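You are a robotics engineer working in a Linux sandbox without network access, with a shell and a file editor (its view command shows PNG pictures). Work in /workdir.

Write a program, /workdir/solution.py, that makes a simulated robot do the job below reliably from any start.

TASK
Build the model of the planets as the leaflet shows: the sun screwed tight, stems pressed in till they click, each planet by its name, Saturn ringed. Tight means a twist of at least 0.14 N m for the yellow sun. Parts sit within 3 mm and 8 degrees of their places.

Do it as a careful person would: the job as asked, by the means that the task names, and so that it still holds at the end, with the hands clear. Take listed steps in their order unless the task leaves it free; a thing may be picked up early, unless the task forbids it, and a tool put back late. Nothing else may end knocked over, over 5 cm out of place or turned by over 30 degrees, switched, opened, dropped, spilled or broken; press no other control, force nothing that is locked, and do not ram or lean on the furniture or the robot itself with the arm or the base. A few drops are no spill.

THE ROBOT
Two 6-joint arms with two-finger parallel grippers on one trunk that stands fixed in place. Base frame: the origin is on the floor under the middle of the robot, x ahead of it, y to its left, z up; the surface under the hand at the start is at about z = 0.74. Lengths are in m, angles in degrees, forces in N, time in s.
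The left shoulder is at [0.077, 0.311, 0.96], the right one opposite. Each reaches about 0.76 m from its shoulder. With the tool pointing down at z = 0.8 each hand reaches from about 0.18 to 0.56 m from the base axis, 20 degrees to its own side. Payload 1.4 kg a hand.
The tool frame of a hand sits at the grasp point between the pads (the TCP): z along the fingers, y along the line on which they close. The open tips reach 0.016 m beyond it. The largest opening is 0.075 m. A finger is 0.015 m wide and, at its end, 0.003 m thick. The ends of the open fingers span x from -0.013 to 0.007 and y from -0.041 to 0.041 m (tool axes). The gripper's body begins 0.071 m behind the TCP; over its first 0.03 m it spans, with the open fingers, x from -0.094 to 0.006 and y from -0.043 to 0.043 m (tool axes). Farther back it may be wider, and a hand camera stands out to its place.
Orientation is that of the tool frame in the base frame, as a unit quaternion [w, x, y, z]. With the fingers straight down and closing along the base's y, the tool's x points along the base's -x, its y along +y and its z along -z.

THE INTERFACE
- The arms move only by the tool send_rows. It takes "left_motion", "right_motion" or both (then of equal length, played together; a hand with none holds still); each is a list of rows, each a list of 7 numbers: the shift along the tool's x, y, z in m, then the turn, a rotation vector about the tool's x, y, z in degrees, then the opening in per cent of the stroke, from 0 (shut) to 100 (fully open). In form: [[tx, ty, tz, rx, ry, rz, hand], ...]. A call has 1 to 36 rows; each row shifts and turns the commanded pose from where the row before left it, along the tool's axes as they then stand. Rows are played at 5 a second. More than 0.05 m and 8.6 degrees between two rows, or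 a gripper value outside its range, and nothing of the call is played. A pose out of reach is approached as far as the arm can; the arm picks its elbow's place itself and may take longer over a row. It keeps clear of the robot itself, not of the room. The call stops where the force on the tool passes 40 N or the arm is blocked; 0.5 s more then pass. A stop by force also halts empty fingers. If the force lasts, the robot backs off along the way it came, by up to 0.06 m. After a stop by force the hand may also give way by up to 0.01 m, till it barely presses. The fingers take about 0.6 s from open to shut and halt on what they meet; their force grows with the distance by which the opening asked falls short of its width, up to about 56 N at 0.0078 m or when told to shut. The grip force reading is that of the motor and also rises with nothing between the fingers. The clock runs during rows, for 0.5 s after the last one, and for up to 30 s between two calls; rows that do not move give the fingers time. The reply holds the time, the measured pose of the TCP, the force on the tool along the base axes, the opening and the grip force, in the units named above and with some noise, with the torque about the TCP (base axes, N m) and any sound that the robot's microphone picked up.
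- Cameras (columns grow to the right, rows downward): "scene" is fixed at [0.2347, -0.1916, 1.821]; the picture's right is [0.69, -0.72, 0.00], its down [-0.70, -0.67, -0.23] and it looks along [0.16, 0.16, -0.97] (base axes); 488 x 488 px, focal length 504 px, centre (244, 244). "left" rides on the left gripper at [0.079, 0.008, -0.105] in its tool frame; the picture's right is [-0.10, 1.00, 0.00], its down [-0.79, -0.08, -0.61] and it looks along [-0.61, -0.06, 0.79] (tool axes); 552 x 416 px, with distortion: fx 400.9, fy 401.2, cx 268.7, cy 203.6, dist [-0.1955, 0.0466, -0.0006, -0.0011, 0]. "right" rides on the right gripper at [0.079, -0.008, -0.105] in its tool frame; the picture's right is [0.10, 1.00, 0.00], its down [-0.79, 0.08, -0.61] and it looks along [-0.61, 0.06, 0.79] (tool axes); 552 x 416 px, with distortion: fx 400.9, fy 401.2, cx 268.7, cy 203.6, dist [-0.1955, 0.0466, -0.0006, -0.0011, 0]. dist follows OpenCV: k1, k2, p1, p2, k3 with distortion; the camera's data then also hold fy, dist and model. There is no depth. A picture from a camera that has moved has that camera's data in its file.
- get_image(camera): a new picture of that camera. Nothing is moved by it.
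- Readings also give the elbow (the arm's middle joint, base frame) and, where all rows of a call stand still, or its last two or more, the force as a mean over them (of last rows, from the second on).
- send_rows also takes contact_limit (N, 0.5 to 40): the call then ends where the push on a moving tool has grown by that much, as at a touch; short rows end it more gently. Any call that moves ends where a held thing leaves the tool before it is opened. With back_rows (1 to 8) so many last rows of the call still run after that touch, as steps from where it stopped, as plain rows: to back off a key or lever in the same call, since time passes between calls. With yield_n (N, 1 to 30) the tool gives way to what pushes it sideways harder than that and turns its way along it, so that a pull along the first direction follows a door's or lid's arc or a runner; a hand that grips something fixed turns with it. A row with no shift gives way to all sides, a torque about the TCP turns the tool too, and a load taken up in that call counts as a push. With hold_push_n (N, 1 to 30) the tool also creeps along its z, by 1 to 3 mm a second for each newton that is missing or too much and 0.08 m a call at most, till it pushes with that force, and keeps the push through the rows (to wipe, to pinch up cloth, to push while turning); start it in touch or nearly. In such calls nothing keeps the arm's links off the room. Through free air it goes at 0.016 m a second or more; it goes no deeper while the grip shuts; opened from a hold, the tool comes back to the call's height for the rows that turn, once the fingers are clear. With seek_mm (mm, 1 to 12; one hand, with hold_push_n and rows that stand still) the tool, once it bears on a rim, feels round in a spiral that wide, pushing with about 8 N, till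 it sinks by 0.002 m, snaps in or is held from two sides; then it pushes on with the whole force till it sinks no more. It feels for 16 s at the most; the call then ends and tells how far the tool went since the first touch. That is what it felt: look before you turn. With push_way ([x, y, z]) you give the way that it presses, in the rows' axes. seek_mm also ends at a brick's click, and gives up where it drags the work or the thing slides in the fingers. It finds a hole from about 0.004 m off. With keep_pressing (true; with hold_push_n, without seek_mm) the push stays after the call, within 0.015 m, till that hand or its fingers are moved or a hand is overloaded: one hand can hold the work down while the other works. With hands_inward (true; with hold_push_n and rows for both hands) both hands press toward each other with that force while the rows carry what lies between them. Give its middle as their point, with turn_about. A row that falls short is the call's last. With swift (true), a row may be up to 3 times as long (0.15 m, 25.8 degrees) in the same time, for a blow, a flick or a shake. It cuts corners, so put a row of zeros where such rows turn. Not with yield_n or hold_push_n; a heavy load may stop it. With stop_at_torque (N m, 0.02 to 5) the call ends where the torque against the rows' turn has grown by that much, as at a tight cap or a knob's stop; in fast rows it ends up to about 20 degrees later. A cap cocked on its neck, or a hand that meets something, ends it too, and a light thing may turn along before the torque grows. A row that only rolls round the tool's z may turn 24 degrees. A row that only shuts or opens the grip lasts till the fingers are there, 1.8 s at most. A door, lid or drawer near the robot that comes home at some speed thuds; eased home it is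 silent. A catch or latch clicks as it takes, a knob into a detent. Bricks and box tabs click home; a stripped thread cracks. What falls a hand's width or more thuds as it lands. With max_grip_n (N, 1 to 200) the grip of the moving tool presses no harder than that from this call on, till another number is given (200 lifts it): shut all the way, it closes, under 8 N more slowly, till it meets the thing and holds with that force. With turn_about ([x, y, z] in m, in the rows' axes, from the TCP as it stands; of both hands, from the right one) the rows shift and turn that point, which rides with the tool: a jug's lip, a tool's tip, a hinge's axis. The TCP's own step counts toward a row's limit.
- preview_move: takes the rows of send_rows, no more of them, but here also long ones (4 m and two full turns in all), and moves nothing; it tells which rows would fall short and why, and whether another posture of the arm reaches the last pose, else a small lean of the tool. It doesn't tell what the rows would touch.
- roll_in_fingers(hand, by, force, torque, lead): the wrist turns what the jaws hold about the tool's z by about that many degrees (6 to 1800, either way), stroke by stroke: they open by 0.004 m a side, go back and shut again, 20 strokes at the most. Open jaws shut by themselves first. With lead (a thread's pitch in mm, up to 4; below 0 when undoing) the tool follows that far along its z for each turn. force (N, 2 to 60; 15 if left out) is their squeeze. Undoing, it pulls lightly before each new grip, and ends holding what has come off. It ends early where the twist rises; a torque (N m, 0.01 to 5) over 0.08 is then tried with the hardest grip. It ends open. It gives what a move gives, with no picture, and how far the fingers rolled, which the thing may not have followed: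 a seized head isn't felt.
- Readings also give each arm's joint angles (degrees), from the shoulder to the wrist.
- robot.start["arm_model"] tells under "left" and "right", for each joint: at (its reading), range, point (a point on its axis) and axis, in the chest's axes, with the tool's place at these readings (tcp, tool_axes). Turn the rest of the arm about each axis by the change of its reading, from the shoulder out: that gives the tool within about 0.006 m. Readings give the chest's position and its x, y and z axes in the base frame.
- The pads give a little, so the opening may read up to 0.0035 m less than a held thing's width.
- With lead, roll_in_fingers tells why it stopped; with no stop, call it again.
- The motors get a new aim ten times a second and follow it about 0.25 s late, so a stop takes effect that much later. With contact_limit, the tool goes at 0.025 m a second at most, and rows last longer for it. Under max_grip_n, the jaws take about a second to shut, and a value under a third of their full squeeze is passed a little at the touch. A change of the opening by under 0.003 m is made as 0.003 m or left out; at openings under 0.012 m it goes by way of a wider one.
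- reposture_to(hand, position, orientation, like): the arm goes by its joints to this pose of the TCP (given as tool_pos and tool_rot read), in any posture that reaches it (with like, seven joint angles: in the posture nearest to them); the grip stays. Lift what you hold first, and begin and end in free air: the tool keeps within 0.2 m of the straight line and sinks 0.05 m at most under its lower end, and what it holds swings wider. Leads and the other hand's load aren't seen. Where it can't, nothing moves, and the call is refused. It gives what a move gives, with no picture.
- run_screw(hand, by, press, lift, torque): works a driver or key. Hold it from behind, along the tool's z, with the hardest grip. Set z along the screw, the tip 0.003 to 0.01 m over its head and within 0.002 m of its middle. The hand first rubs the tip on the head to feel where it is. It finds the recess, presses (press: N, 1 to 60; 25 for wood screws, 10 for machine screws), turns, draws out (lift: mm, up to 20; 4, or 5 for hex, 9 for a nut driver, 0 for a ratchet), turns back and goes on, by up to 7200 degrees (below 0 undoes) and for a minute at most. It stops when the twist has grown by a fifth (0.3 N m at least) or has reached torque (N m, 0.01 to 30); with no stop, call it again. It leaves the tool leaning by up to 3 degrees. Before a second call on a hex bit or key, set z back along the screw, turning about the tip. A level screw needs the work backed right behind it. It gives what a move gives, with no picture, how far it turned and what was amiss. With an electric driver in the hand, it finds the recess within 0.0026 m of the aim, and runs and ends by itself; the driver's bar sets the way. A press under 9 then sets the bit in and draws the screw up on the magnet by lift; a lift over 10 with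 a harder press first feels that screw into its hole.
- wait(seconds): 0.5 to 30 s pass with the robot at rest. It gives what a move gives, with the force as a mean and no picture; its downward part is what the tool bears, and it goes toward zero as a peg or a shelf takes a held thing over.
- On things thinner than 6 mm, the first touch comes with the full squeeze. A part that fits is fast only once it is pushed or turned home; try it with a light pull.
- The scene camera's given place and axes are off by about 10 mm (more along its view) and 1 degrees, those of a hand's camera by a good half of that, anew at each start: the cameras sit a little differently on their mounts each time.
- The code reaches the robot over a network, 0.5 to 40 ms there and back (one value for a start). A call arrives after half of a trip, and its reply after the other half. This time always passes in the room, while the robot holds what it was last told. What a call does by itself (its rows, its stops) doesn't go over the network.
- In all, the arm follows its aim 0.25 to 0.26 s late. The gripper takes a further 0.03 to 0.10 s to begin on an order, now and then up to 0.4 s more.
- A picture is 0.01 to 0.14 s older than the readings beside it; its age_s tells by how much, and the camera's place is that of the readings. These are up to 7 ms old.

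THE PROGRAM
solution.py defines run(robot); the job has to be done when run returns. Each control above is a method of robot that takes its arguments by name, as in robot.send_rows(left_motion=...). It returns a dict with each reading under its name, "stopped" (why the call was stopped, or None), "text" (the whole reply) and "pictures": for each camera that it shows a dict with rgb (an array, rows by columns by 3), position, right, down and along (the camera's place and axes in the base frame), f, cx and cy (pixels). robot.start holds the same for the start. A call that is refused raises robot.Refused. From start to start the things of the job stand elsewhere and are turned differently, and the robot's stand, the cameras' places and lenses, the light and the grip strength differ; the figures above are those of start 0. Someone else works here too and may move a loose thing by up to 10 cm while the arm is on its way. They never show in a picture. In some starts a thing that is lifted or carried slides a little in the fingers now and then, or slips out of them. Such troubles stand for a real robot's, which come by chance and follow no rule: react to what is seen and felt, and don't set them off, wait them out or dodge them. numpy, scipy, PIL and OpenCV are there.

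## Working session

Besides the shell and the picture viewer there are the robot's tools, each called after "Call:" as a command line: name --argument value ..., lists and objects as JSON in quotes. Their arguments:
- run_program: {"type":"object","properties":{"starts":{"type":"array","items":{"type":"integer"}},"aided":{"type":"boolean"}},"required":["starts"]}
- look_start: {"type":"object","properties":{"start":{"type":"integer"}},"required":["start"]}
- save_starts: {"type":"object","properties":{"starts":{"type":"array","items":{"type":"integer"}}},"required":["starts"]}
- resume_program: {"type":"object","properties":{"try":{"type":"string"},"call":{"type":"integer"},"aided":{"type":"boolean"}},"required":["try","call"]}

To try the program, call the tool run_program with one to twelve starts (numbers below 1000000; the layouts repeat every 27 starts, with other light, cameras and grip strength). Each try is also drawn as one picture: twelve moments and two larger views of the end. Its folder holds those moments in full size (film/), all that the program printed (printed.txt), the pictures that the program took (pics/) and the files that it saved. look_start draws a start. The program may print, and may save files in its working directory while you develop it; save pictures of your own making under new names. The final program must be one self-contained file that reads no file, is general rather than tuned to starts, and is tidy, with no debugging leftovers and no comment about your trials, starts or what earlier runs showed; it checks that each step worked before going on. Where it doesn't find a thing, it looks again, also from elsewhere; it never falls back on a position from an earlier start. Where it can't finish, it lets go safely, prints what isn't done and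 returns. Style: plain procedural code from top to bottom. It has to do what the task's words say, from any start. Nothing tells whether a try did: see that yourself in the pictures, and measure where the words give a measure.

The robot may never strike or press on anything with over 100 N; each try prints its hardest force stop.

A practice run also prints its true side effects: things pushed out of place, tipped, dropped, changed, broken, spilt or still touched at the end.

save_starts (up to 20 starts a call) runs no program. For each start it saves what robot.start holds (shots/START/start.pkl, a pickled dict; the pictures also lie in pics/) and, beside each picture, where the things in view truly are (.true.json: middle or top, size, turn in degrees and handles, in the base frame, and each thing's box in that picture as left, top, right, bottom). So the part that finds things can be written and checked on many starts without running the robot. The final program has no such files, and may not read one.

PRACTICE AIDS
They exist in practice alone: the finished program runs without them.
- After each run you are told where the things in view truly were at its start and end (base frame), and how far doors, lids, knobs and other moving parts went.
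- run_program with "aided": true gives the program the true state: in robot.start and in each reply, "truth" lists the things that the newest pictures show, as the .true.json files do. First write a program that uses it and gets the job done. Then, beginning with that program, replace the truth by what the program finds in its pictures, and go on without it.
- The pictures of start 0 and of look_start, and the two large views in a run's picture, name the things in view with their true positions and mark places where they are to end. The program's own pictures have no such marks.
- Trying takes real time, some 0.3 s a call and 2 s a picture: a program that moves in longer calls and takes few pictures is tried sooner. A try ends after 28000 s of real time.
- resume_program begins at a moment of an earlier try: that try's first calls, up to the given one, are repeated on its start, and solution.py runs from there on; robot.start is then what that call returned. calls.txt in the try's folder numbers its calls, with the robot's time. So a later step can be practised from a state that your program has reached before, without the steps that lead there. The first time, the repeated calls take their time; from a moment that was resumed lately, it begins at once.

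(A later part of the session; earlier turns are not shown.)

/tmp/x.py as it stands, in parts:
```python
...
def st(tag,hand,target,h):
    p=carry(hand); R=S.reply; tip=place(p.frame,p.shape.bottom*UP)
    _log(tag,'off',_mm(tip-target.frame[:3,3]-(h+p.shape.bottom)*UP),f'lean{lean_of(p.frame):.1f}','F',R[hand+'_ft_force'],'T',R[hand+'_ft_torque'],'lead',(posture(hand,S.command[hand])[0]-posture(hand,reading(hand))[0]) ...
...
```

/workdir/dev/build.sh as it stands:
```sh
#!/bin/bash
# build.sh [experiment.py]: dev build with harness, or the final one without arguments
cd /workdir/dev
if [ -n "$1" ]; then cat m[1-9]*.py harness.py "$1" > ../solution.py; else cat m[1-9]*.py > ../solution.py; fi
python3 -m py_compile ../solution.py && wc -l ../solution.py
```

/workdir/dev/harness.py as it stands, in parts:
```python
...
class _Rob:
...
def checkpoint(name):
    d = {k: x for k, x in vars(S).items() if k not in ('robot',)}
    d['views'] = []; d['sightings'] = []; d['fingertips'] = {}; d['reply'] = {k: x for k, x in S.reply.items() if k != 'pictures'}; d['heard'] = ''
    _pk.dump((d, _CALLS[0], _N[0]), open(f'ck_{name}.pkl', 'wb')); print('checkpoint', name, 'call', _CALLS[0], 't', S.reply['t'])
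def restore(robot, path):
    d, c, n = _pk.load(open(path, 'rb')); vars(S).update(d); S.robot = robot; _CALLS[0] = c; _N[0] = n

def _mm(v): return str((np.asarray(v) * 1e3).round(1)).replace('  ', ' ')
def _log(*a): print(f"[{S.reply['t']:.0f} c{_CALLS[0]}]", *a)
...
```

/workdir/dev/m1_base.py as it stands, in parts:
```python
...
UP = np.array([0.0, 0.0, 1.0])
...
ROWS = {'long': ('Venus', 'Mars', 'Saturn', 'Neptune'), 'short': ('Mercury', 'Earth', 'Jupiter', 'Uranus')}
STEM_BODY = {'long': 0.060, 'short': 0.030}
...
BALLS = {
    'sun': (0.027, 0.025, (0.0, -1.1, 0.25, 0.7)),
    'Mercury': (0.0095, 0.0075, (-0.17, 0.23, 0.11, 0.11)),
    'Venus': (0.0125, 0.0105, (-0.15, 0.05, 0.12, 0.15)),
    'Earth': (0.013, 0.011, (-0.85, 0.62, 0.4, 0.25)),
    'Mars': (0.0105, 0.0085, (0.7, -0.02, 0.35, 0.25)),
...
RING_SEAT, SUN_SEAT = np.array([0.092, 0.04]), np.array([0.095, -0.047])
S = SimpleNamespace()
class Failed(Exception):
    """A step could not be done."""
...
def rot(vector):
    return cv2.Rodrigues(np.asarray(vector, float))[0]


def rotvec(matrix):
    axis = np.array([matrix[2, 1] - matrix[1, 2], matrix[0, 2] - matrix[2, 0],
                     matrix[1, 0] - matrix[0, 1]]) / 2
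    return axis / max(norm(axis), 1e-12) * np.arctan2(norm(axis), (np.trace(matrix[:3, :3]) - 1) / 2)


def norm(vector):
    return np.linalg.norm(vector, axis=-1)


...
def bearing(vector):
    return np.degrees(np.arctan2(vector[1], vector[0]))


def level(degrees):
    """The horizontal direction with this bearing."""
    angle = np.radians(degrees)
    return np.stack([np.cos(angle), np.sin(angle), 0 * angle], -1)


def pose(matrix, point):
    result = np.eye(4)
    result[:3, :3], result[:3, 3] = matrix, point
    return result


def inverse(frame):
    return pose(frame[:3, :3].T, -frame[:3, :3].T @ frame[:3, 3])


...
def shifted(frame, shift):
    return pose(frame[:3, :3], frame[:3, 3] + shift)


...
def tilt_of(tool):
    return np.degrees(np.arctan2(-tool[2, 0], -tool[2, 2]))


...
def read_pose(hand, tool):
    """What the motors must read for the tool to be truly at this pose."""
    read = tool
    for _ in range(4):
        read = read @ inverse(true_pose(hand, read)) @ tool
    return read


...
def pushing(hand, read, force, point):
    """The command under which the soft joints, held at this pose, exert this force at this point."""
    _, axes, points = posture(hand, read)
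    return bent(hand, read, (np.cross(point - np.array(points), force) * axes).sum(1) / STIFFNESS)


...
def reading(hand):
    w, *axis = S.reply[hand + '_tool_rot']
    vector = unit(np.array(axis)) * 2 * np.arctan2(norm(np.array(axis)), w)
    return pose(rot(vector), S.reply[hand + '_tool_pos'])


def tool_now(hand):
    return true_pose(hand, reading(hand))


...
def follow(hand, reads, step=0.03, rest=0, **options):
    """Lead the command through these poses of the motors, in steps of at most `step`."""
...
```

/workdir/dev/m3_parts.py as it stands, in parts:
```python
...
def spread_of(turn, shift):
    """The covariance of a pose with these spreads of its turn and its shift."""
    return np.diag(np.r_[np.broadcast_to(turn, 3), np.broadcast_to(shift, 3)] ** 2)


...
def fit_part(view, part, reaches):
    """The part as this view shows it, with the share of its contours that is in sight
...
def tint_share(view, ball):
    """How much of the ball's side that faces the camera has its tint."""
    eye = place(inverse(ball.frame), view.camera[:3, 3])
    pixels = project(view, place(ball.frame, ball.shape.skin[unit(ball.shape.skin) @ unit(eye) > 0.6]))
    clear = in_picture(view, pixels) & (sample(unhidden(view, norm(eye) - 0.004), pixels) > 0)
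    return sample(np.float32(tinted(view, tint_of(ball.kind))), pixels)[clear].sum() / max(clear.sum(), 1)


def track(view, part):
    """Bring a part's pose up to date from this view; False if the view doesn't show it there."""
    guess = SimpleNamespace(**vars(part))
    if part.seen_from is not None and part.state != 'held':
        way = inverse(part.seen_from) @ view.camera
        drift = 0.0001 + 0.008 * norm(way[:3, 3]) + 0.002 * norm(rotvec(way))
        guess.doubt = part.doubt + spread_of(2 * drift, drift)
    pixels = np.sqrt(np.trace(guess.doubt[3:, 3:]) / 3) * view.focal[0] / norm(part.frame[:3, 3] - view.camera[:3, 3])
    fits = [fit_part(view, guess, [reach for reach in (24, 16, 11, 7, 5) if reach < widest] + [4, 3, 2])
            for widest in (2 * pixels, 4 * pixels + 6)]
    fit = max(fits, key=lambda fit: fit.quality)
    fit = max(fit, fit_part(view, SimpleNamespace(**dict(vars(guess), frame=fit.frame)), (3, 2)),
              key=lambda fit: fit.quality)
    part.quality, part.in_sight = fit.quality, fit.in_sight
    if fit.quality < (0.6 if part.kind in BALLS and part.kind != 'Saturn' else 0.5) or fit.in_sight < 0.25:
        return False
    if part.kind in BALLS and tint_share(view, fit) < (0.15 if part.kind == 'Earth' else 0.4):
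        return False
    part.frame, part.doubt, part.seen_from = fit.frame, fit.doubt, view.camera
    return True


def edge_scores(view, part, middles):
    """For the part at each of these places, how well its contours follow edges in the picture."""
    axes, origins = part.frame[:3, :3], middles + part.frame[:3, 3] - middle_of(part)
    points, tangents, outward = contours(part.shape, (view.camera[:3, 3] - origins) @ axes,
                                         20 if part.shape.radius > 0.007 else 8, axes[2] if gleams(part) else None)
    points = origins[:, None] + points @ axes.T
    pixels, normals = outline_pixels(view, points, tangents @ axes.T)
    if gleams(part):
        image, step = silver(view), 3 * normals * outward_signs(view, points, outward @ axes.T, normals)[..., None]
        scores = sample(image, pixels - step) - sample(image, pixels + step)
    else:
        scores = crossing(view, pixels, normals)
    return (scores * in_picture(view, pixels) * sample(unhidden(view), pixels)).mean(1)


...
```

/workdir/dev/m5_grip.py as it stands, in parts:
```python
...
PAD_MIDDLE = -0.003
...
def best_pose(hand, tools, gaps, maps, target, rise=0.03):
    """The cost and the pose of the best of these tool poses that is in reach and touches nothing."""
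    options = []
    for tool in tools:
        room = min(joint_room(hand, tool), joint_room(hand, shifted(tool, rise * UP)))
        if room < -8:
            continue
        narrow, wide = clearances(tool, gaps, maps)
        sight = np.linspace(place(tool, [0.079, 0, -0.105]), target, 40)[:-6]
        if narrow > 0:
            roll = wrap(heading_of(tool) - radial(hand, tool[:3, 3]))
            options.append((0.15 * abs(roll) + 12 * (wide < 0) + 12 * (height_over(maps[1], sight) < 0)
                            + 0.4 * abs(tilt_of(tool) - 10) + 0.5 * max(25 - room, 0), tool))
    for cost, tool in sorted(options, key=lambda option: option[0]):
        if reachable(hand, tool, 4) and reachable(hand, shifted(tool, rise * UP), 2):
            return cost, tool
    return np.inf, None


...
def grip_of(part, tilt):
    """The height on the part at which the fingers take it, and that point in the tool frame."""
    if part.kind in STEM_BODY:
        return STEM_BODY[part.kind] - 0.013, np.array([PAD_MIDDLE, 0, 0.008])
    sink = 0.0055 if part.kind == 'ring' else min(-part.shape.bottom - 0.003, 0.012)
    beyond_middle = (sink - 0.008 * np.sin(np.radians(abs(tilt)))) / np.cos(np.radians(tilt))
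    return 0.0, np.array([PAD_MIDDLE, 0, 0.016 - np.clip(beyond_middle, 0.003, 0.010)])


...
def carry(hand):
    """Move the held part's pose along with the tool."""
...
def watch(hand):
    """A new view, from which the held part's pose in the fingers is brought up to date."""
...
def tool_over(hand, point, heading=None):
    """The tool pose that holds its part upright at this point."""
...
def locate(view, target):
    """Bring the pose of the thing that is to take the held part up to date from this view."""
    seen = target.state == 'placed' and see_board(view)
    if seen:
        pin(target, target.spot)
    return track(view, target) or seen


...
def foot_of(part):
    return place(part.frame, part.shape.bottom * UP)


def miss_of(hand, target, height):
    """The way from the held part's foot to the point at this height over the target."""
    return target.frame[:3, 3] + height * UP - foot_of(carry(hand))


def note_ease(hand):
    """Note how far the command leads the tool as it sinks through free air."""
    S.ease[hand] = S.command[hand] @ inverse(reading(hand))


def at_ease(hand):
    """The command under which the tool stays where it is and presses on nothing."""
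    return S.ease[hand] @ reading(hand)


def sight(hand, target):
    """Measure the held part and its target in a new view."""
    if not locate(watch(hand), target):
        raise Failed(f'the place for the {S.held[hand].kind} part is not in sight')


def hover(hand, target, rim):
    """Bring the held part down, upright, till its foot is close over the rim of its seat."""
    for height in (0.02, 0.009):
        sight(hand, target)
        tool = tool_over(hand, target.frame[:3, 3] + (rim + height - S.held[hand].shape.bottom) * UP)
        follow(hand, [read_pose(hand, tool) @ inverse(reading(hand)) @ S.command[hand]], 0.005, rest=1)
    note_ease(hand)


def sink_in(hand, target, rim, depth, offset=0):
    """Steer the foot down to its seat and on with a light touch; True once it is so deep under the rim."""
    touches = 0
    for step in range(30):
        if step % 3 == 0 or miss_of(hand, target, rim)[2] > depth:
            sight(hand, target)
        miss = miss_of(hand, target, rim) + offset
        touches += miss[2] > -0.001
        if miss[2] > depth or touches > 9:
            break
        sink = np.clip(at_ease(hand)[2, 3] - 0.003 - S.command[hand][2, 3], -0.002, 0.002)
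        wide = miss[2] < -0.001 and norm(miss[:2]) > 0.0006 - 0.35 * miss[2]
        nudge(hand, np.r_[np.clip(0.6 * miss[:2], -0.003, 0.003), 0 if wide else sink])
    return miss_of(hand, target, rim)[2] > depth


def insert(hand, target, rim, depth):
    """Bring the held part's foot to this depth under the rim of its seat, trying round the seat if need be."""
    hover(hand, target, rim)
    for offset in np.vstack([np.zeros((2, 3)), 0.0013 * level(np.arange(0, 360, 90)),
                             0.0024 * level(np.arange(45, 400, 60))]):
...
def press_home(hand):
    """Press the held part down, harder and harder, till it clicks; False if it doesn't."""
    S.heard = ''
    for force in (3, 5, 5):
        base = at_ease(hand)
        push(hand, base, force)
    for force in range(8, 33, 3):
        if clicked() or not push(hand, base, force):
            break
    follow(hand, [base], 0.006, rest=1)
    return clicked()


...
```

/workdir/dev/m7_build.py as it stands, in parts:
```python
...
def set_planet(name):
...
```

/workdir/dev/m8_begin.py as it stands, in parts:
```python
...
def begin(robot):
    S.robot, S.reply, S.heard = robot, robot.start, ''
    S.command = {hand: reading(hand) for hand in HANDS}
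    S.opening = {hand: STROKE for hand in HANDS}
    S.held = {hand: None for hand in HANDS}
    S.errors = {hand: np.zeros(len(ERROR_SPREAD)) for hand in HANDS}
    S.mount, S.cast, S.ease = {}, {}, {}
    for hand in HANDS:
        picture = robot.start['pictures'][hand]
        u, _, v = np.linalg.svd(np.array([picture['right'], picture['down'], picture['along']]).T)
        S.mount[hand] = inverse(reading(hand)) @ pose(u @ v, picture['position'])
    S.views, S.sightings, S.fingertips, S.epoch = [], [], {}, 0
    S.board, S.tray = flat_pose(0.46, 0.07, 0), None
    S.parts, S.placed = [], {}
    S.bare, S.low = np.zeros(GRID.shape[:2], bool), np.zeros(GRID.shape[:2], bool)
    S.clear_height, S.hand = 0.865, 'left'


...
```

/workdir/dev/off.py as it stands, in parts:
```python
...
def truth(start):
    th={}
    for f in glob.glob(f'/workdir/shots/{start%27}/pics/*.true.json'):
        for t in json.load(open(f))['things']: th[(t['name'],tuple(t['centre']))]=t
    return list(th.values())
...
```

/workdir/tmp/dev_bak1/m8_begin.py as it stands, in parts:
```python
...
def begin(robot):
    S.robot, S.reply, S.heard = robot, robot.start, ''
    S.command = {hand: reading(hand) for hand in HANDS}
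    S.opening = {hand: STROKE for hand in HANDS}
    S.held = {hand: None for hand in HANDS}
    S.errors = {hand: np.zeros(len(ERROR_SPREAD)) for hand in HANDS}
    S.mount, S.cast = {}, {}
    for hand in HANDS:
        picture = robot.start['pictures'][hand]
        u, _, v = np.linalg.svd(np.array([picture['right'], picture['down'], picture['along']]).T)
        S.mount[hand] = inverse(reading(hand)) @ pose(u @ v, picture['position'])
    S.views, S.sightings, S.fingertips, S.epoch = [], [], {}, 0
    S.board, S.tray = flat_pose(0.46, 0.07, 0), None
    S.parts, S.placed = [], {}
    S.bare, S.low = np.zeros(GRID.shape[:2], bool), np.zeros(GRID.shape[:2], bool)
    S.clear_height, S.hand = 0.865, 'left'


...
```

View /workdir/tmp/a.png

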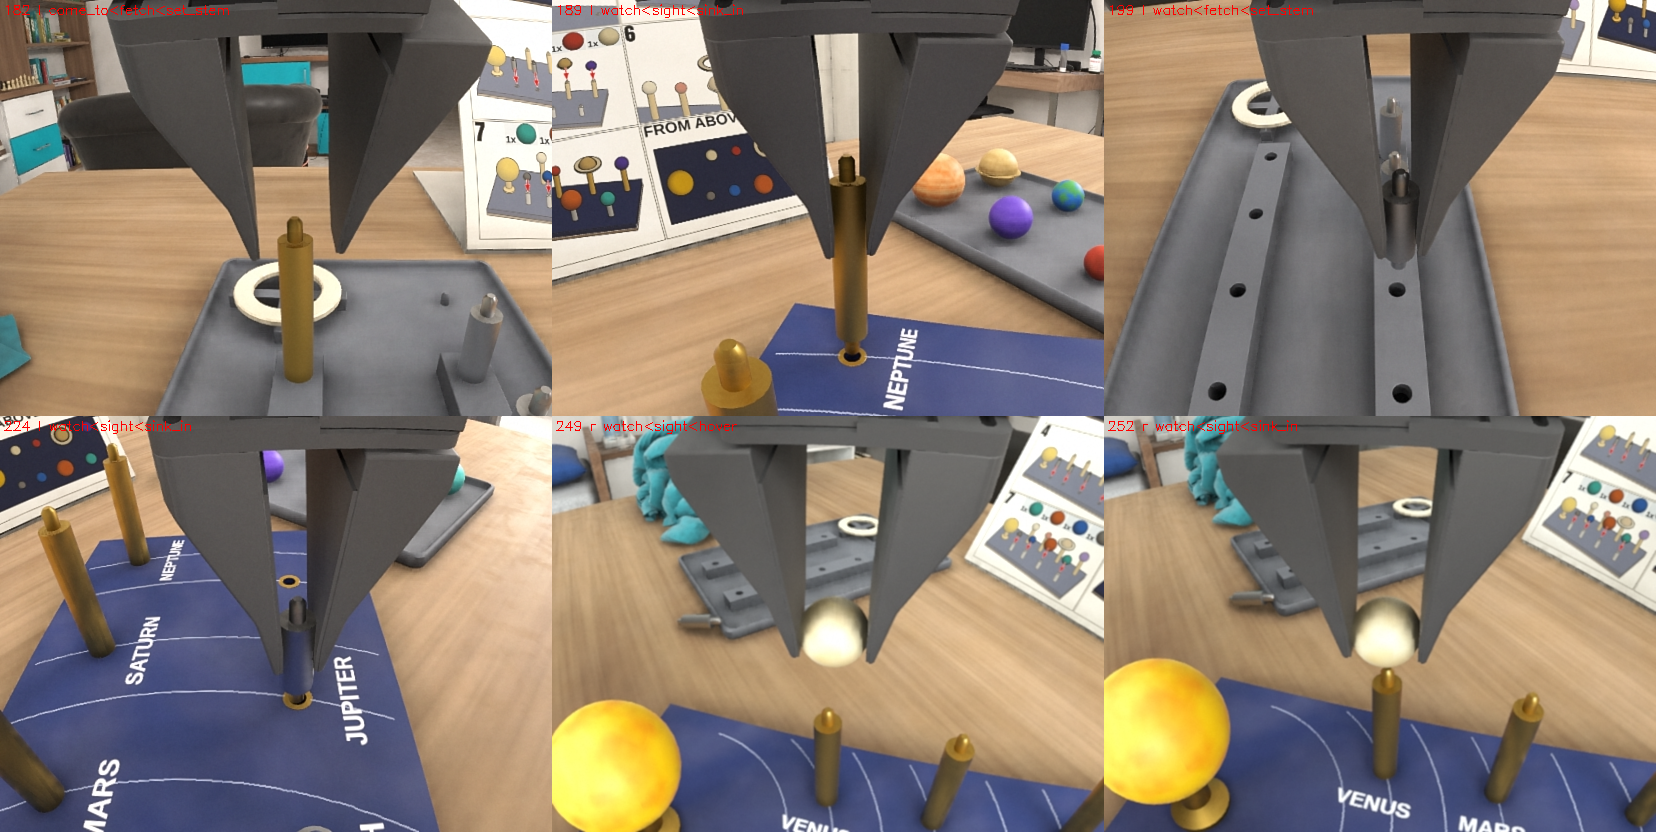

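```bash
cd /workdir/dev
python3 - <<'E'
s=open('m5_grip.py').read()
i=s.index('def note_ease(hand')
s=s[:i]+'''def at_ease(hand):
    """The command under which the tool stays where it is and presses on nothing."""
    return shifted(S.ease, reading(hand)[:3, 3])


def sight(hand, target):
    """Measure the held part and its target in a new view."""
    if not locate(watch(hand), target):
        raise Failed(f'the place for the {S.held[hand].kind} part is not in sight')


def hover(hand, target, rim):
    """Bring the held part down, upright, till its foot is close over the rim of its seat."""
    for height in (0.022, 0.011):
        sight(hand, target)
        tool = tool_over(hand, target.frame[:3, 3] + (rim + height - S.held[hand].shape.bottom) * UP)
        follow(hand, [read_pose(hand, tool) @ inverse(reading(hand)) @ S.command[hand]], 0.005, rest=1)


def steer(hand, target, rim, offset=0):
    """Lower the foot to the rim in short steps, each of which centres it better, and note
    by how much the command leads the tool in free air."""
    leads, close = [], 0
    for step in range(24):
        if step % 3 == 0:
            sight(hand, target)
        miss = miss_of(hand, target, rim) + offset
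        close += miss[2] > -0.0025
        if not close or not leads:
            leads.append(S.command[hand][:3, 3] - reading(hand)[:3, 3])
        if miss[2] > -0.0003 or close > 5:
            break
        wide = norm(miss[:2]) > 0.0007 - 0.3 * miss[2]
        nudge(hand, np.r_[np.clip(0.6 * miss[:2], -0.003, 0.003), 0 if wide else -0.002])
    S.ease = pose(S.command[hand][:3, :3], np.mean(leads, 0))


def push(hand, base, force, sway=0.0):
    """From the command `base`, press the held part down with this force, and with
    a sideways force that circles and grows to `sway`."""
    foot = base[:3, 3] + foot_of(carry(hand)) - tool_now(hand)[:3, 3]
    steps = np.arange(34 if sway else 1)
    sideways = np.interp(steps, [0, 1, 29, 33], [0, 0.3 * sway, sway, 0])[:, None] * level(36 * steps)
    return follow(hand, [pushing(hand, base, side - force * UP, foot) for side in sideways],
                  0.014 if sway else 0.006, rest=1)


def has_sunk(hand, target, rim, depth):
    sight(hand, target)
    miss = miss_of(hand, target, rim)
    return miss[2] > depth and norm(miss[:2]) < 0.002


def insert(hand, target, rim, depth):
    """Bring the held part's foot to this depth under the rim of its seat, trying round the seat if need be."""
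    hover(hand, target, rim)
    for offset in np.vstack([np.zeros((2, 3)), 0.0015 * level(np.arange(0, 360, 90)),
                             0.003 * level(np.arange(45, 400, 60))]):
        steer(hand, target, rim, offset)
        base = at_ease(hand)
        if norm((miss_of(hand, target, rim) + offset)[:2]) < 0.002:
            for force, sway in ((4, 0), (5, 3)):
                push(hand, base, force, sway)
                if has_sunk(hand, target, rim, depth):
                    return
        follow(hand, [at_ease(hand), shifted(base, 0.011 * UP)], 0.005, rest=1)
    raise Failed(f'the {S.held[hand].kind} part did not go into its place')


def press_home(hand):
    """Press the held part down, harder and harder, till it clicks; False if it doesn't."""
    for force in (4, 5):
        push(hand, at_ease(hand), force)
    base = at_ease(hand)
    for force in range(8, 33, 3):
        if clicked() or not push(hand, base, force):
            break
    follow(hand, [base], 0.006, rest=1)
    return clicked()


def clicked():
    return 'snap' in S.heard or 'click' in S.heard


'''
s=s.replace("    hover(hand, target, rim)\n    for offset","    S.heard = ''\n    hover(hand, target, rim)\n    for offset")
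s=s.replace("return STEM_BODY[part.kind] - 0.013, np.array([PAD_MIDDLE, 0, 0.008])","return STEM_BODY[part.kind] - 0.009, np.array([PAD_MIDDLE, 0, 0.009])")
s=s.replace("0.4 * abs(tilt_of(tool) - 10)","0.4 * abs(tilt_of(tool) - 14)")
open('m5_grip.py','w').write(s)

s=open('m3_parts.py').read()
old=s[s.index('def track(view, part):'):s.index('def edge_scores')]
new='''def refit(view, part, doubt):
    """The part as this view shows it, within this doubt about its pose; None if it isn't shown there."""
    guess = SimpleNamespace(**dict(vars(part), doubt=doubt))
    pixels = np.sqrt(np.trace(doubt[3:, 3:]) / 3) * view.focal[0] / norm(part.frame[:3, 3] - view.camera[:3, 3])
    fits = [fit_part(view, guess, [reach for reach in (24, 16, 11, 7, 5) if reach < widest] + [4, 3, 2])
            for widest in (2 * pixels, 4 * pixels + 6)]
    fit = max(fits, key=lambda fit: fit.quality)
    fit = max(fit, fit_part(view, SimpleNamespace(**dict(vars(guess), frame=fit.frame)), (3, 2)),
              key=lambda fit: fit.quality)
    part.quality, part.in_sight = fit.quality, fit.in_sight
    if fit.quality < (0.6 if part.kind in BALLS and part.kind != 'Saturn' else 0.5) or fit.in_sight < 0.25:
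        return None
    if part.kind in BALLS and tint_share(view, fit) < (0.15 if part.kind == 'Earth' else 0.4):
        return None
    return fit


def track(view, part):
    """Bring a part's pose up to date from this view; False if the view doesn't show it there."""
    doubts = [part.doubt]
    if part.seen_from is not None and part.state != 'held':
        way = inverse(part.seen_from) @ view.camera
        drift = 0.0003 + 0.01 * norm(way[:3, 3]) + 0.002 * norm(rotvec(way))
        doubts = [part.doubt + spread_of(2 * drift, drift), part.doubt + spread_of(0.02, drift + 0.002)]
    fit = next(filter(None, (refit(view, part, doubt) for doubt in doubts)), None)
    if fit is not None:
        part.frame, part.doubt, part.seen_from = fit.frame, fit.doubt, view.camera
    return fit is not None


'''
s=s.replace(old,new)
open('m3_parts.py','w').write(s)
s=open('m8_begin.py').read()
s=s.replace("S.mount, S.cast, S.ease = {}, {}, {}","S.mount, S.cast = {}, {}")
open('m8_begin.py','w').write(s)
E
cat > xlog.py <<'E'
_nudge=nudge
def nudge(h,shift,*a,**o):
    r=_nudge(h,shift,*a,**o)
    if S.held[h] is not None and hasattr(S,'tgt'): _log('  nudge',_mm(shift),'off',_mm(-miss_of(h,*S.tgt)),'F',S.reply[h+'_ft_force'])
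    return r
_insert=insert
def insert(hand,target,rim,depth):
    S.tgt=target,rim; t0=S.reply['t']; _insert(hand,target,rim,depth); _log('IN',S.held[hand].kind,round(S.reply['t']-t0))
_push=push
def push(h,b,f,sway=0):
    r=_push(h,b,f,sway); st(f'push{f}/{sway}',h,S.tgt[0],S.tgt[1]-S.held[h].shape.bottom); return r
_has_sunk=has_sunk
def has_sunk(h,t,r,d):
    x=_has_sunk(h,t,r,d); _log('sunk?',x,_mm(-miss_of(h,t,r))); return x
E
cat > x10.py <<'E'
def run(robot):
    restore(_Rob(robot),'/workdir/runs/023_start3/ck_stemJupiter.pkl')
    for name in ROWS['long']+ROWS['short'][:3]:
        set_planet(name); checkpoint(name)
E
cat xlib.py xlog.py x10.py > /tmp/x.py; ./build.sh /tmp/x.py
```

```text
1854 ../solution.py
```

Call:
resume_program --try "023_start3" --call 1097

```text
start 3: the program crashed; ended at 1530 s after 277 calls; force stops 0; side effects: sm earth is still touched; picture: runs/024_start3/film.png
truly, at the start (base frame, m): planet board middle [0.515, 0.083, 0.77], turned -84.0 degrees; grey planet middle [0.513, -0.276, 0.754], turned -89.0 degrees; cream planet middle [0.447, -0.197, 0.757], turned -89.0 degrees; blue planet middle [0.581, -0.274, 0.757], turned -89.0 degrees; red planet middle [0.512, -0.196, 0.755], turned -89.0 degrees; orange planet middle [0.652, -0.193, 0.766], turned -89.0 degrees; planet ring middle [0.632, 0.41, 0.755], turned -90.0 degrees; beige planet middle [0.653, -0.273, 0.762], turned -89.0 degrees; teal planet middle [0.448, -0.277, 0.76], turned -89.0 degrees; purple planet middle [0.58, -0.194, 0.759], turned -89.0 degrees; short silver stem middle [0.391, 0.317, 0.749], turned 156.0 degrees; long gold stem middle [0.435, 0.4, 0.786], turned -90.0 degrees; short silver stem middle [0.48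, 0.33, 0.771], turned -90.0 degrees; long gold stem middle [0.48, 0.4, 0.786], turned -90.0 degrees; short silver stem middle [0.525, 0.33, 0.771], turned -90.0 degrees; long gold stem middle [0.525, 0.4, 0.786], turned -90.0 degrees
truly, at the end (base frame, m): planet board middle [0.399, 0.041, 0.77], turned -47.0 degrees; grey planet middle [0.316, 0.071, 0.8], turned -16.0 degrees; cream planet middle [0.394, 0.112, 0.833], turned -63.0 degrees; blue planet middle [0.577, -0.247, 0.905], turned -85.0 degrees; red planet middle [0.432, 0.071, 0.831], turned -66.0 degrees; orange planet middle [0.651, -0.193, 0.766], turned -89.0 degrees; planet ring middle [0.632, 0.41, 0.755], turned -90.0 degrees; beige planet middle [0.479, 0.021, 0.838], turned -53.0 degrees; teal planet middle [0.447, -0.278, 0.76], turned -89.0 degrees; purple planet middle [0.529, -0.033, 0.835], turned -100.0 degrees; short silver stem middle [0.39, 0.317, 0.749], turned 175.0 degrees; long gold stem middle [0.395, 0.112, 0.79], turned -132.0 degrees; short silver stem middle [0.317, 0.071, 0.775], turned -140.0 degrees; long gold stem middle [0.432, 0.072, 0.79], turned -135.0 degrees; short silver stem middle [0.352, 0.033, 0.775], turned -136.0 degrees; long gold stem middle [0.48, 0.02, 0.79], turned -135.0 degrees
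1, 0.05, 0.01] lead [-0.1  9.6  4.9  4.6  0.3  0.1]  []
[1499 c1347] push32/0 off [ -5.7 -6.2 -18.5] lean2.1 F [-1.1, 0.1, 28.8] T [0.01, -0.06, 0.02] lead [ 0.  10.2  5.4  5.   0.5  0.2]  []
[1506 c1349] r {'max_grip_n': 200} stop: None F [0.6, -0.4, 0.1] gap 0.0326 tool [315.  59.7 808. ] tilt15.1 cmd-read [-3.7 -0.2 -9.9] []
[1507 c1351] v295 Mercury/placed ok q1.00 s1.00 at[316.5 65.7 799.2] d[ 0.2 0. -0.2] lean0.0 intool[ 1.1 -0.6 36.6]
[1507 c1351] stands Mercury True [ 0.2 -0.2 0.2] 0.0011961271279319686
checkpoint Mercury call 1351 t 1507.0
[1513 c1352] travel r [ 572.2 -287.3 814.6] head1 tilt15 room35
[1513 c1353] v296 Earth/loose ok q0.90 s1.00 at[ 576.3 -288.7 759.4] d[ 0.4 -1.4 -3.8] lean0.0 intool[10.6 -1.1 54.5]
[1516 c1358] v297 Earth/loose ok q0.94 s1.00 at[ 576.5 -287.  759.1] d[-0.1 1.7 0.3] lean0.0 intool[ 2.3 0.9 29.8]
[1522 c1365] r {'max_grip_n': 200} stop: None F [2.4, 0.2, 0.0] gap 0.0244 tool [ 571.2 -287.3 766.5] tilt14.9 cmd-read [-0.9 -0.4 -1.9] []
[1525 c1368] v298 Earth/held ok q1.00 s0.62 at[ 575.2 -285.3 795.2] d[ 0.  0.3 -0.2] lean0.4 intool[-3.2 0.3 8.3]
[1530 c1373] travel r [347.7 22.8 854.7] head48 tilt15 room-2
[1530 c1374] v299 Earth/held ok q1.00 s0.62 at[ 581.4 -256.3 911.5] d[-0.1 0.  0.1] lean0.8 intool[-3.3 0.3 8.4]
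[1530 c1374] v299 short/placed FAIL q0.00 s0.00 at[350.9 26.9 761.5] d[0. 0. 0.] lean0.0 intool[234.3 301.9 100.3]
Traceback (most recent call last):
  File "solution.py", line 1854, in run
    set_planet(name); checkpoint(name)
    ~~~~~~~~~~^^^^^^
  File "solution.py", line 1703, in set_planet
    insert(hand, stem, stem.shape.top, 0.003)
    ~~~~~~^^^^^^^^^^^^^^^^^^^^^^^^^^^^^^^^^^^
  File "solution.py", line 1844, in insert
    S.tgt=target,rim; t0=S.reply['t']; _insert(hand,target,rim,depth); _log('IN',S.held[hand].kind,round(S.reply['t']-t0))
                                       ~~~~~~~^^^^^^^^^^^^^^^^^^^^^^^
  File "solution.py", line 1520, in insert
    hover(hand, target, rim)
    ~~~~~^^^^^^^^^^^^^^^^^^^
  File "solution.py", line 1478, in hover
    sight(hand, target)
    ~~~~~^^^^^^^^^^^^^^
  File "solution.py", line 1472, in sight
    raise Failed(f'the place for the {S.held[hand].kind} part is not in sight')
<run_path>.Failed: the place for the Earth part is not in sight
```

```bash
cd /workdir; grep -v nudge runs/024_start3/printed.txt | grep -v '/placed ok' | grep -v 'held ok' | sed 's/T \[[^]]*\]//; s/lead \[[^]]*\]//' | cut -c1-150 | head -120; tail -12 runs/024_start3/calls.txt | cut -c1-250
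```

```text
[1236 c1100] travel r [ 435.1 -208.1 814.8] head24 tilt15 room60
[1236 c1101] v245 Venus/loose ok q1.00 s1.00 at[ 440.1 -206.4 756.6] d[ 0. -0.5 -1.1] lean0.0 intool[10.2 -0.2 57.2]
[1237 c1103] v246 Venus/loose ok q1.00 s1.00 at[ 440.2 -206.6 756.8] d[-0.1 -0.2 -0.1] lean0.0 intool[ 1.6 -0.3 30.7]
[1243 c1110] r {'max_grip_n': 200} stop: None F [0.8, 0.2, -0.7] gap 0.0234 tool [ 435.7 -208.3 765.8] tilt15.0 cmd-read [ 0.4 -0.6 1.8] []
[1251 c1115] travel r [393.2 98.6 885.7] head50 tilt15 room13
[1259 c1127] push4/0 off [ 0.1 -1.4 -7.5] lean0.5 F [3.4, 4.6, 2.4]    []
[1259 c1128] sunk? True [-0.1 -0.1 -7.9]
[1259 c1128] IN Venus 8
[1260 c1129] push4/0 off [-0.2 0.1 -8.2] lean0.2 F [2.3, 4.0, 4.2]    []
[1262 c1130] push5/0 off [-1.  0.3 -8.9] lean0.4 F [-8.5, -11.1, 1.9]    []
[1263 c1131] push8/0 off [-1.4 0.3 -9.2] lean0.4 F [-2.4, -2.6, 5.4]    []
[1264 c1132] push11/0 off [-1.1 0. -9.9] lean0.3 F [1.9, 2.3, 10.4]    []
[1265 c1133] push14/0 off [ -0.9 -0.8 -10.6] lean0.7 F [1.5, 3.6, 12.3]    []
[1267 c1134] push17/0 off [ -2.  -1.4 -11.7] lean0.9 F [-2.2, -1.4, 14.6]    []
[1268 c1135] push20/0 off [ -2.6 -0.8 -12.4] lean0.8 F [0.2, 1.4, 19.0]    []
[1269 c1136] push23/0 off [ -3.4 -2.2 -13.8] lean1.3 F [0.0, -1.3, 20.2]    []
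[1271 c1137] push26/0 off [ -4.4 -2.5 -15.2] lean1.6 F [0.4, 1.5, 25.0]    []
[1272 c1138] push29/0 off [ -4.9 -2.7 -16.6] lean1.7 F [0.4, -0.1, 25.9]    []
[1273 c1139] push32/0 off [ -6.4 -3.9 -21.6] lean2.5 F [-1.2, -2.3, 27.0]    []
[1280 c1141] r {'max_grip_n': 200} stop: None F [-0.9, -1.9, -1.1] gap 0.0393 tool [393. 100.2 843.2] tilt15.0 cmd-read [-1.1 -0.6 -5.3] []
[1282 c1143] stands Venus True [ 0.3 -0.2 0.5] 0.0008907928257561777
checkpoint Venus call 1143 t 1281.8
[1288 c1145] travel r [ 502.2 -209.9 813.9] head22 tilt15 room51
[1288 c1146] v254 Mars/loose ok q1.00 s1.00 at[ 508.1 -206.4 753. ] d[-0.7 1. -0.2] lean0.0 intool[ 5.8 -0.3 58. ]
[1291 c1151] v255 Mars/loose ok q1.00 s1.00 at[ 508. -205.8 753.8] d[-0.4 0.6 -0.7] lean0.0 intool[ 1.3 0.9 30.5]
[1297 c1158] r {'max_grip_n': 200} stop: None F [0.4, 0.5, -0.8] gap 0.0195 tool [ 502. -207.7 764.3] tilt15.1 cmd-read [ 1.5 4.5 -0.1] []
[1304 c1162] travel r [428.6 59.8 885.5] head44 tilt15 room17
[1316 c1181] push4/0 off [ 0.3 -0.2 -6.3] lean0.1 F [-2.7, -2.9, -0.1]    []
[1316 c1182] sunk? True [ 0.7 0.8 -5.9]
[1316 c1182] IN Mars 12
[1317 c1183] push4/0 off [ 1.  1.4 -9. ] lean0.4 F [2.4, 3.5, 3.1]    []
[1318 c1184] push5/0 off [ 0.6 1.7 -9.3] lean0.6 F [3.6, 3.9, 5.4]    []
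[1319 c1185] push8/0 off [ 0.3  1.7 -10.3] lean0.2 F [-3.7, -2.2, 6.7]    []
[1321 c1186] push11/0 off [ -0.3  0.9 -11.2] lean0.2 F [-5.0, -5.9, 8.0]    []
[1322 c1187] push14/0 off [ -1.1  1.6 -11.8] lean0.2 F [2.8, 2.3, 13.9]    []
[1323 c1188] push17/0 off [ -1.6  0.9 -12.7] lean0.3 F [-2.8, -1.9, 14.8]    []
[1324 c1189] push20/0 off [ -2.1  1. -13.4] lean0.5 F [-0.8, -1.8, 17.7]    []
[1326 c1190] push23/0 off [ -2.8  0.7 -14.4] lean0.5 F [-0.8, -0.5, 20.3]    []
[1327 c1191] push26/0 off [ -4.1 -0.6 -16.7] lean0.8 F [-1.2, -0.6, 22.4]    []
[1328 c1192] push29/0 off [ -3.9 -1.7 -19.2] lean1.1 F [-2.1, -2.3, 24.7]    []
[1330 c1193] push32/0 off [ -5.5 -2.2 -23.1] lean1.7 F [-2.7, -1.2, 27.7]    []
[1337 c1195] r {'max_grip_n': 200} stop: None F [-0.4, -1.2, 0.8] gap 0.0356 tool [429.7 60.1 839.7] tilt15.4 cmd-read [-2.3 -0.6 -3.8] []
[1338 c1197] stands Mars True [ 0.2 0.2 -0.5] 0.007193462755299986
checkpoint Mars call 1197 t 1338.3
[1345 c1200] travel r [ 642.4 -288.5 818.5] head1 tilt25 room16
[1345 c1201] v265 Saturn/loose ok q0.65 s0.64 at[ 653.5 -287.1 768.9] d[-7.3 1.2 -2.2] lean0.6 intool[10.8 -0.5 49.6]
[1349 c1207] v266 Saturn/loose ok q0.75 s1.00 at[ 653.8 -287.  771.7] d[-1.5 0.1 -2.4] lean0.8 intool[ 2.9 0.4 21.7]
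[1356 c1214] r {'max_grip_n': 200} stop: None F [4.4, -0.4, -1.0] gap 0.0402 tool [ 646.2 -287.5 770.9] tilt24.5 cmd-read [-1.7 0.5 -1.6] []
[1358 c1217] v267 Saturn/held FAIL q0.28 s0.73 at[ 653.8 -287.3 810.9] d[0. 0. 0.] lean1.2 intool[-7.4 0.  2.3]
[1363 c1219] travel r [473.1  7.4 886.4] head37 tilt24 room44
[1376 c1238] push4/0 off [-1. -0. -8.2] lean0.6 F [2.7, 1.2, 3.4]    []
[1376 c1239] sunk? True [-0.2 0.1 -8.3]
[1376 c1239] IN Saturn 12
[1377 c1240] push4/0 off [ 0.  0.3 -9. ] lean0.9 F [4.8, 2.8, 7.2]    []
[1378 c1241] push5/0 off [ 0.1 -0.1 -9.3] lean1.1 F [1.3, 0.4, 6.0]    []
[1380 c1242] push8/0 off [ -1.2  0.3 -10.6] lean0.9 F [-5.9, -4.8, 8.2]    []
[1381 c1243] push11/0 off [ -0.6 -1. -11.1] lean0.7 F [0.1, 0.4, 11.5]    []
[1382 c1244] push14/0 off [ -2.  -0.7 -11.9] lean0.6 F [0.0, -0.3, 14.0]    []
[1383 c1245] push17/0 off [ -2.1 -1.6 -13.2] lean0.4 F [2.3, 3.0, 18.1]    []
[1385 c1246] push20/0 off [ -3.6 -2.4 -14.8] lean0.4 F [-0.1, 2.1, 20.0]    []
[1386 c1247] push23/0 off [ -4.6 -2.6 -16.6] lean0.7 F [1.6, 1.7, 22.5]    []
[1387 c1248] push26/0 off [ -5.9 -2.3 -18.1] lean1.1 F [-1.7, -1.1, 23.7]    []
[1389 c1249] push29/0 off [ -7.2 -3.3 -23. ] lean1.4 F [2.3, 1.9, 26.0]    []
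[1390 c1250] push32/0 off [ -7.5 -3.3 -23.6] lean1.4 F [1.9, 1.7, 29.3]    []
[1398 c1252] r {'max_grip_n': 200} stop: None F [-1.5, -1.6, -0.7] gap 0.0561 tool [473.4  7.7 839.4] tilt25.4 cmd-read [-4. -0.9 -6.9] []
[1400 c1254] stands Saturn True [-0.8 1.5 -1.6] 2.049989014277176
checkpoint Saturn call 1254 t 1399.6
[1404 c1255] travel r [ 571.8 -211.3 815. ] head40 tilt20 room42
[1404 c1256] v276 Neptune/loose ok q0.98 s1.00 at[ 574.8 -205.5 761.3] d[-1.5 2.5 -1.7] lean0.0 intool[15.1 1. 55.6]
[1406 c1259] v277 Neptune/loose ok q0.98 s1.00 at[ 575. -205.5 760.4] d[ 0.2 -0.2 0.8] lean0.0 intool[ 4.4 -0.5 26.7]
[1412 c1266] r {'max_grip_n': 200} stop: None F [3.7, 1.8, 1.2] gap 0.0287 tool [ 573.3 -210.1 765.7] tilt20.5 cmd-read [-4.3 -1.3 -2.8] []
[1418 c1270] travel r [524.9 -45. 885.6] head29 tilt20 room25
[1433 c1290] push4/0 off [-0.6 0.2 -8.4] lean0.1 F [-3.7, -1.8, 2.3]    []
[1433 c1291] sunk? True [-0.2 0.7 -8.6]
[1433 c1291] IN Neptune 15
[1434 c1292] push4/0 off [ 0.2 0.6 -9.1] lean0.3 F [1.8, 1.5, 5.2]    []
[1435 c1293] push5/0 off [-0.2 0.4 -9.5] lean0.3 F [-3.7, -0.9, 4.6]    []
[1437 c1294] push8/0 off [ -0.4  0.3 -10.5] lean0.5 F [-8.7, -5.7, 6.1]    []
[1438 c1295] push11/0 off [ -0.9  0.1 -11.1] lean0.5 F [-3.5, -1.2, 10.0]    []
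[1439 c1296] push14/0 off [ -2.  -0.3 -12.3] lean0.4 F [-6.1, -4.1, 13.1]    []
[1441 c1297] push17/0 off [ -2.4 -0.5 -12.9] lean0.4 F [-2.6, -1.2, 15.6]    []
[1442 c1298] push20/0 off [ -3.2 -0.1 -13.7] lean0.6 F [-0.4, 0.1, 19.4]    []
[1443 c1299] push23/0 off [ -4.9 -0.6 -16.3] lean0.8 F [1.4, 1.6, 21.9]    []
[1445 c1300] push26/0 off [ -5.3 -0.9 -17.2] lean1.1 F [-1.6, 0.2, 24.3]    []
[1446 c1301] push29/0 off [ -6.1 -1.4 -20.5] lean1.3 F [1.8, 1.4, 26.3]    []
[1447 c1302] push32/0 off [ -7.4 -1. -23.5] lean1.9 F [-1.2, -0.8, 27.4]    []
[1455 c1304] r {'max_grip_n': 200} stop: None F [-2.0, -0.4, 1.0] gap 0.0437 tool [525.1 -46.2 839.9] tilt21.6 cmd-read [ -2.9 -1.7 -10.9] []
[1456 c1306] stands Neptune True [ 0.  0.1 -0.4] 0.0002168719509855281
checkpoint Neptune call 1306 t 1456.3
[1460 c1307] travel r [ 501.2 -287.9 814.6] head2 tilt15 room53
[1460 c1308] v287 Mercury/loose ok q0.83 s1.00 at[ 506.9 -287.5 753.7] d[ 0.2 0.2 -1. ] lean0.0 intool[12.1 -1.7 61.8]
[1462 c1311] v288 Mercury/loose ok q0.71 s1.00 at[ 506.8 -288.4 753.2] d[ 0.3 -0.8 0.5] lean0.0 intool[ 2.1 0.3 32.8]
[1468 c1318] r {'max_grip_n': 200} stop: None F [-0.1, -0.2, -0.2] gap 0.0176 tool [ 499.6 -288.1 764.7] tilt14.9 cmd-read [-4.1 2.7 -2.8] []
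[1477 c1323] travel r [318.1 57.4 854.1] head74 tilt15 room44
[1486 c1335] push4/0 off [-0.4 -0.2 -7.5] lean0.5 F [1.4, 0.8, 0.7]    []
[1486 c1336] sunk? True [-0.  0. -7.2]
[1486 c1336] IN Mercury 8
[1487 c1337] push4/0 off [ 0.4 -0.2 -7.6] lean0.5 F [0.8, 1.4, 5.2]    []
[1488 c1338] push5/0 off [ 0.3 -0.1 -7.8] lean0.5 F [0.5, 0.7, 5.9]    []
[1489 c1339] push8/0 off [-0.3 -0.4 -8.6] lean0.4 F [-3.2, -5.2, 8.3]    []
[1491 c1340] push11/0 off [-0.1 -0.9 -9.1] lean0.4 F [-1.9, -1.3, 10.8]    []
[1492 c1341] push14/0 off [-0.3 -1.2 -9.6] lean0.5 F [0.5, 1.6, 13.4]    []
[1493 c1342] push17/0 off [ -1.2 -1.8 -10.1] lean0.6 F [0.1, 1.0, 17.2]    []
[1495 c1343] push20/0 off [ -1.2 -1.8 -10.9] lean0.8 F [-1.7, 0.5, 20.1]    []
[1496 c1344] push23/0 off [ -2.8 -3.3 -12.4] lean1.1 F [-0.6, 0.0, 21.7]    []
[1497 c1345] push26/0 off [ -3.9 -4.6 -13.4] lean1.5 F [-0.3, 0.1, 24.9]    []
[1498 c1346] push29/0 off [ -5.4 -5.1 -16.4] lean1.8 F [0.6, 1.7, 27.8]    []
[1499 c1347] push32/0 off [ -5.7 -6.2 -18.5] lean2.1 F [-1.1, 0.1, 28.8]    []
[1506 c1349] r {'max_grip_n': 200} stop: None F [0.6, -0.4, 0.1] gap 0.0326 tool [315.  59.7 808. ] tilt15.1 cmd-read [-3.7 -0.2 -9.9] []
[1507 c1351] stands Mercury True [ 0.2 -0.2 0.2] 0.0011961271279319686
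checkpoint Mercury call 1351 t 1507.0
[1513 c1352] travel r [ 572.2 -287.3 814.6] head1 tilt15 room35
[1513 c1353] v296 Earth/loose ok q0.90 s1.00 at[ 576.3 -288.7 759.4] d[ 0.4 -1.4 -3.8] lean0.0 intool[10.6 -1.1 54.5]
[1516 c1358] v297 Earth/loose ok q0.94 s1.00 at[ 576.5 -287.  759.1] d[-0.1 1.7 0.3] lean0.0 intool[ 2.3 0.9 29.8]
[1522 c1365] r {'max_grip_n': 200} stop: None F [2.4, 0.2, 0.0] gap 0.0244 tool [ 571.2 -287.3 766.5] tilt14.9 cmd-read [-0.9 -0.4 -1.9] []
[1530 c1373] travel r [347.7 22.8 854.7] head48 tilt15 room-2
[1530 c1374] v299 short/placed FAIL q0.00 s0.00 at[350.9 26.9 761.5] d[0. 0. 0.] lean0.0 intool[234.3 301.9 100.3]
Traceback (most recent call last):
1363 1520.5 s send_rows
1364 1521.2 s send_rows
1365 1522.3 s send_rows
1366 1523.3 s send_rows
1367 1525.1 s send_rows
1368 1525.1 s get_image
1369 1526.8 s send_rows
1370 1528.1 s send_rows
1371 1528.8 s send_rows
1372 1529.5 s send_rows
1373 1530.2 s send_rows
1374 1530.2 s get_image
```

```bash
cd /workdir/dev
cat > /tmp/t.py <<'E'
exec(open('/workdir/dev/off.py').read())
for s in range(27):
    T=truth(s); L=sorted({tuple(t['centre']) for t in T if t['name']=='long gold stem'}); Sh={tuple(t['centre']):t for t in T if t['name']=='short silver stem'}
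    ring=[t for t in T if 'ring' in t['name']]; b=[t for t in T if 'board' in t['name']][0]
    Lu=np.array([l for l in L if l[2]>0.78]); yaw=bearing(Lu[-1]-Lu[0]); 
    R=rot(np.radians(yaw)*UP); rc=np.array(ring[0]['centre']); o=rc-R@np.r_[RING_SEAT,0]
    out=f"{s:2d} tray {o[:2].round(3)} {yaw:.0f} board {np.array(b['centre'][:2])} {b.get('yaw',b.get('turn'))} |"
    for c,t in Sh.items():
        p=R.T@(np.array(c)-o)
        if c[2]<0.765: out+=f" LYING {np.array(c)} intray {(p[:2]*1e3).round()} yaw {t.get('yaw',t.get('turn'))} size {t['size']}"
        else: out+=f" r{p[0]*1e3:.0f}"
    print(out, 'L',len(L),[l for l in L if l[2]<0.78])
print(T[0])
E
python3 /tmp/t.py
```

```text
 0 tray [0.542 0.32 ] -1 board [0.437 0.004] -168.0 | LYING [0.358 0.221 0.746] intray [-182. -103.] yaw 57.0 size [0.012, 0.012, 0.048] r-61 r-16 L 3 []
 1 tray [0.543 0.247] 1 board [ 0.465 -0.035] 137.0 | LYING [0.347 0.221 0.746] intray [-196.  -22.] yaw -128.0 size [0.012, 0.012, 0.048] r-60 r-15 L 3 []
 2 tray [0.54 0.42] 0 board [0.457 0.165] -19.0 | LYING [0.346 0.383 0.746] intray [-194.  -37.] yaw 96.0 size [0.012, 0.012, 0.048] r-60 r-15 r30 L 3 []
 3 tray [0.54 0.37] 0 board [0.515 0.083] -84.0 | LYING [0.391 0.317 0.749] intray [-149.  -53.] yaw 156.0 size [0.012, 0.012, 0.048] r-60 r-15 L 3 []
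 4 tray [0.54 0.37] 0 board [0.51  0.087] -94.0 | LYING [0.329 0.355 0.746] intray [-211.  -15.] yaw 180.0 size [0.012, 0.012, 0.048] r-60 r-15 r30 L 3 []
 5 tray [0.54 0.42] 0 board [0.518 0.134] -116.0 | LYING [0.435 0.346 0.751] intray [-105.  -74.] yaw 94.0 size [0.012, 0.012, 0.048] r-60 r-15 L 3 []
 6 tray [0.54 0.32] 0 board [0.516 0.033] -64.0 | r-105 r-60 r-15 L 3 []
 7 tray [0.54 0.37] 0 board [0.493 0.069] -89.0 | LYING [0.283 0.321 0.746] intray [-257.  -49.] yaw -36.0 size [0.012, 0.012, 0.048] r-60 r-15 L 3 []
 8 tray [0.54 0.37] 0 board [0.462 0.083] -21.0 | LYING [0.408 0.268 0.746] intray [-132. -102.] yaw -65.0 size [0.012, 0.012, 0.048] r-60 r-15 L 3 []
 9 tray [0.54 0.37] 0 board [0.485 0.111] -150.0 | LYING [0.239 0.317 0.746] intray [-301.  -53.] yaw -136.0 size [0.012, 0.012, 0.048] r-60 r-15 L 3 []
10 tray [0.541 0.46 ] 1 board [0.443 0.191] 21.0 | LYING [0.288 0.414 0.746] intray [-254.  -43.] yaw 173.0 size [0.012, 0.012, 0.048] r-60 r-15 L 3 []
11 tray [0.54 0.27] 0 board [0.48 0.01] -159.0 | LYING [0.356 0.245 0.746] intray [-184.  -25.] yaw 169.0 size [0.012, 0.012, 0.048] r-60 r-15 L 3 []
12 tray [0.54 0.37] 0 board [0.439 0.068] 163.0 | LYING [0.24  0.297 0.746] intray [-300.  -73.] yaw 119.0 size [0.012, 0.012, 0.048] r-60 r-15 L 3 []
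13 tray [0.542 0.184] 3 board [ 0.441 -0.134] 26.0 | r-106 r-61 r-16 L 3 []
14 tray [0.54 0.47] 0 board [0.481 0.121] -10.0 | LYING [0.417 0.374 0.746] intray [-123.  -96.] yaw -5.0 size [0.012, 0.012, 0.048] r-60 r-15 L 3 []
15 tray [0.54 0.47] 0 board [0.451 0.116] -165.0 | LYING [0.358 0.415 0.746] intray [-182.  -55.] yaw -155.0 size [0.012, 0.012, 0.048] r-60 r-15 L 3 []
16 tray [0.54 0.37] 0 board [0.48  0.123] 165.0 | LYING [0.438 0.371 0.751] intray [-102.    1.] yaw 120.0 size [0.012, 0.012, 0.048] r-60 r-15 L 3 []
17 tray [0.54 0.37] 0 board [0.468 0.049] -161.0 | LYING [0.314 0.292 0.746] intray [-226.  -78.] yaw 72.0 size [0.012, 0.012, 0.048] r-60 r-15 L 3 []
18 tray [0.54 0.32] 0 board [0.535 0.032] -90.0 | LYING [0.273 0.283 0.746] intray [-267.  -37.] yaw 141.0 size [0.012, 0.012, 0.048] r-60 r-15 L 3 []
19 tray [0.54 0.37] 0 board [0.492 0.139] -173.0 | LYING [0.291 0.3   0.746] intray [-249.  -70.] yaw -12.0 size [0.012, 0.012, 0.048] r-60 r-15 L 3 []
20 tray [0.543 0.361] -1 board [0.453 0.096] -1.0 | LYING [0.397 0.361 0.746] intray [-146.   -3.] yaw -79.0 size [0.012, 0.012, 0.048] r-60 r-15 L 3 []
21 tray [0.54 0.32] 0 board [0.458 0.071] 159.0 | LYING [0.361 0.284 0.746] intray [-179.  -36.] yaw 149.0 size [0.012, 0.012, 0.048] r30 L 3 []
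22 tray [0.54 0.47] 0 board [0.486 0.172] 92.0 | LYING [0.345 0.451 0.746] intray [-195.  -19.] yaw 87.0 size [0.012, 0.012, 0.048] r-60 r-15 L 3 []
23 tray [0.541 0.359] 1 board [0.472 0.03 ] -176.0 | LYING [0.27  0.26  0.746] intray [-273.  -96.] yaw -130.0 size [0.012, 0.012, 0.048] r-61 r-16 L 3 []
24 tray [0.543 0.382] 3 board [0.501 0.068] -94.0 | LYING [0.32  0.294 0.746] intray [-227.  -78.] yaw 93.0 size [0.012, 0.012, 0.048] r-61 r-16 L 3 []
25 tray [0.54 0.37] 0 board [0.49  0.123] -176.0 | LYING [0.316 0.293 0.746] intray [-224.  -77.] yaw 170.0 size [0.012, 0.012, 0.048] r-60 r-15 L 3 []
26 tray [0.54 0.47] 0 board [0.446 0.193] 151.0 | LYING [0.403 0.375 0.746] intray [-137.  -95.] yaw 124.0 size [0.012, 0.012, 0.048] r-60 r-15 r30 L 3 []
{'name': 'planet board', 'centre': [0.446, 0.193, 0.77], 'size': [0.34, 0.16, 0.061], 'yaw': 151.0, 'tilt': 0, 'foot_top_z': [0.74, 0.801], 'box': [-28, 145, 129, 348]}
```

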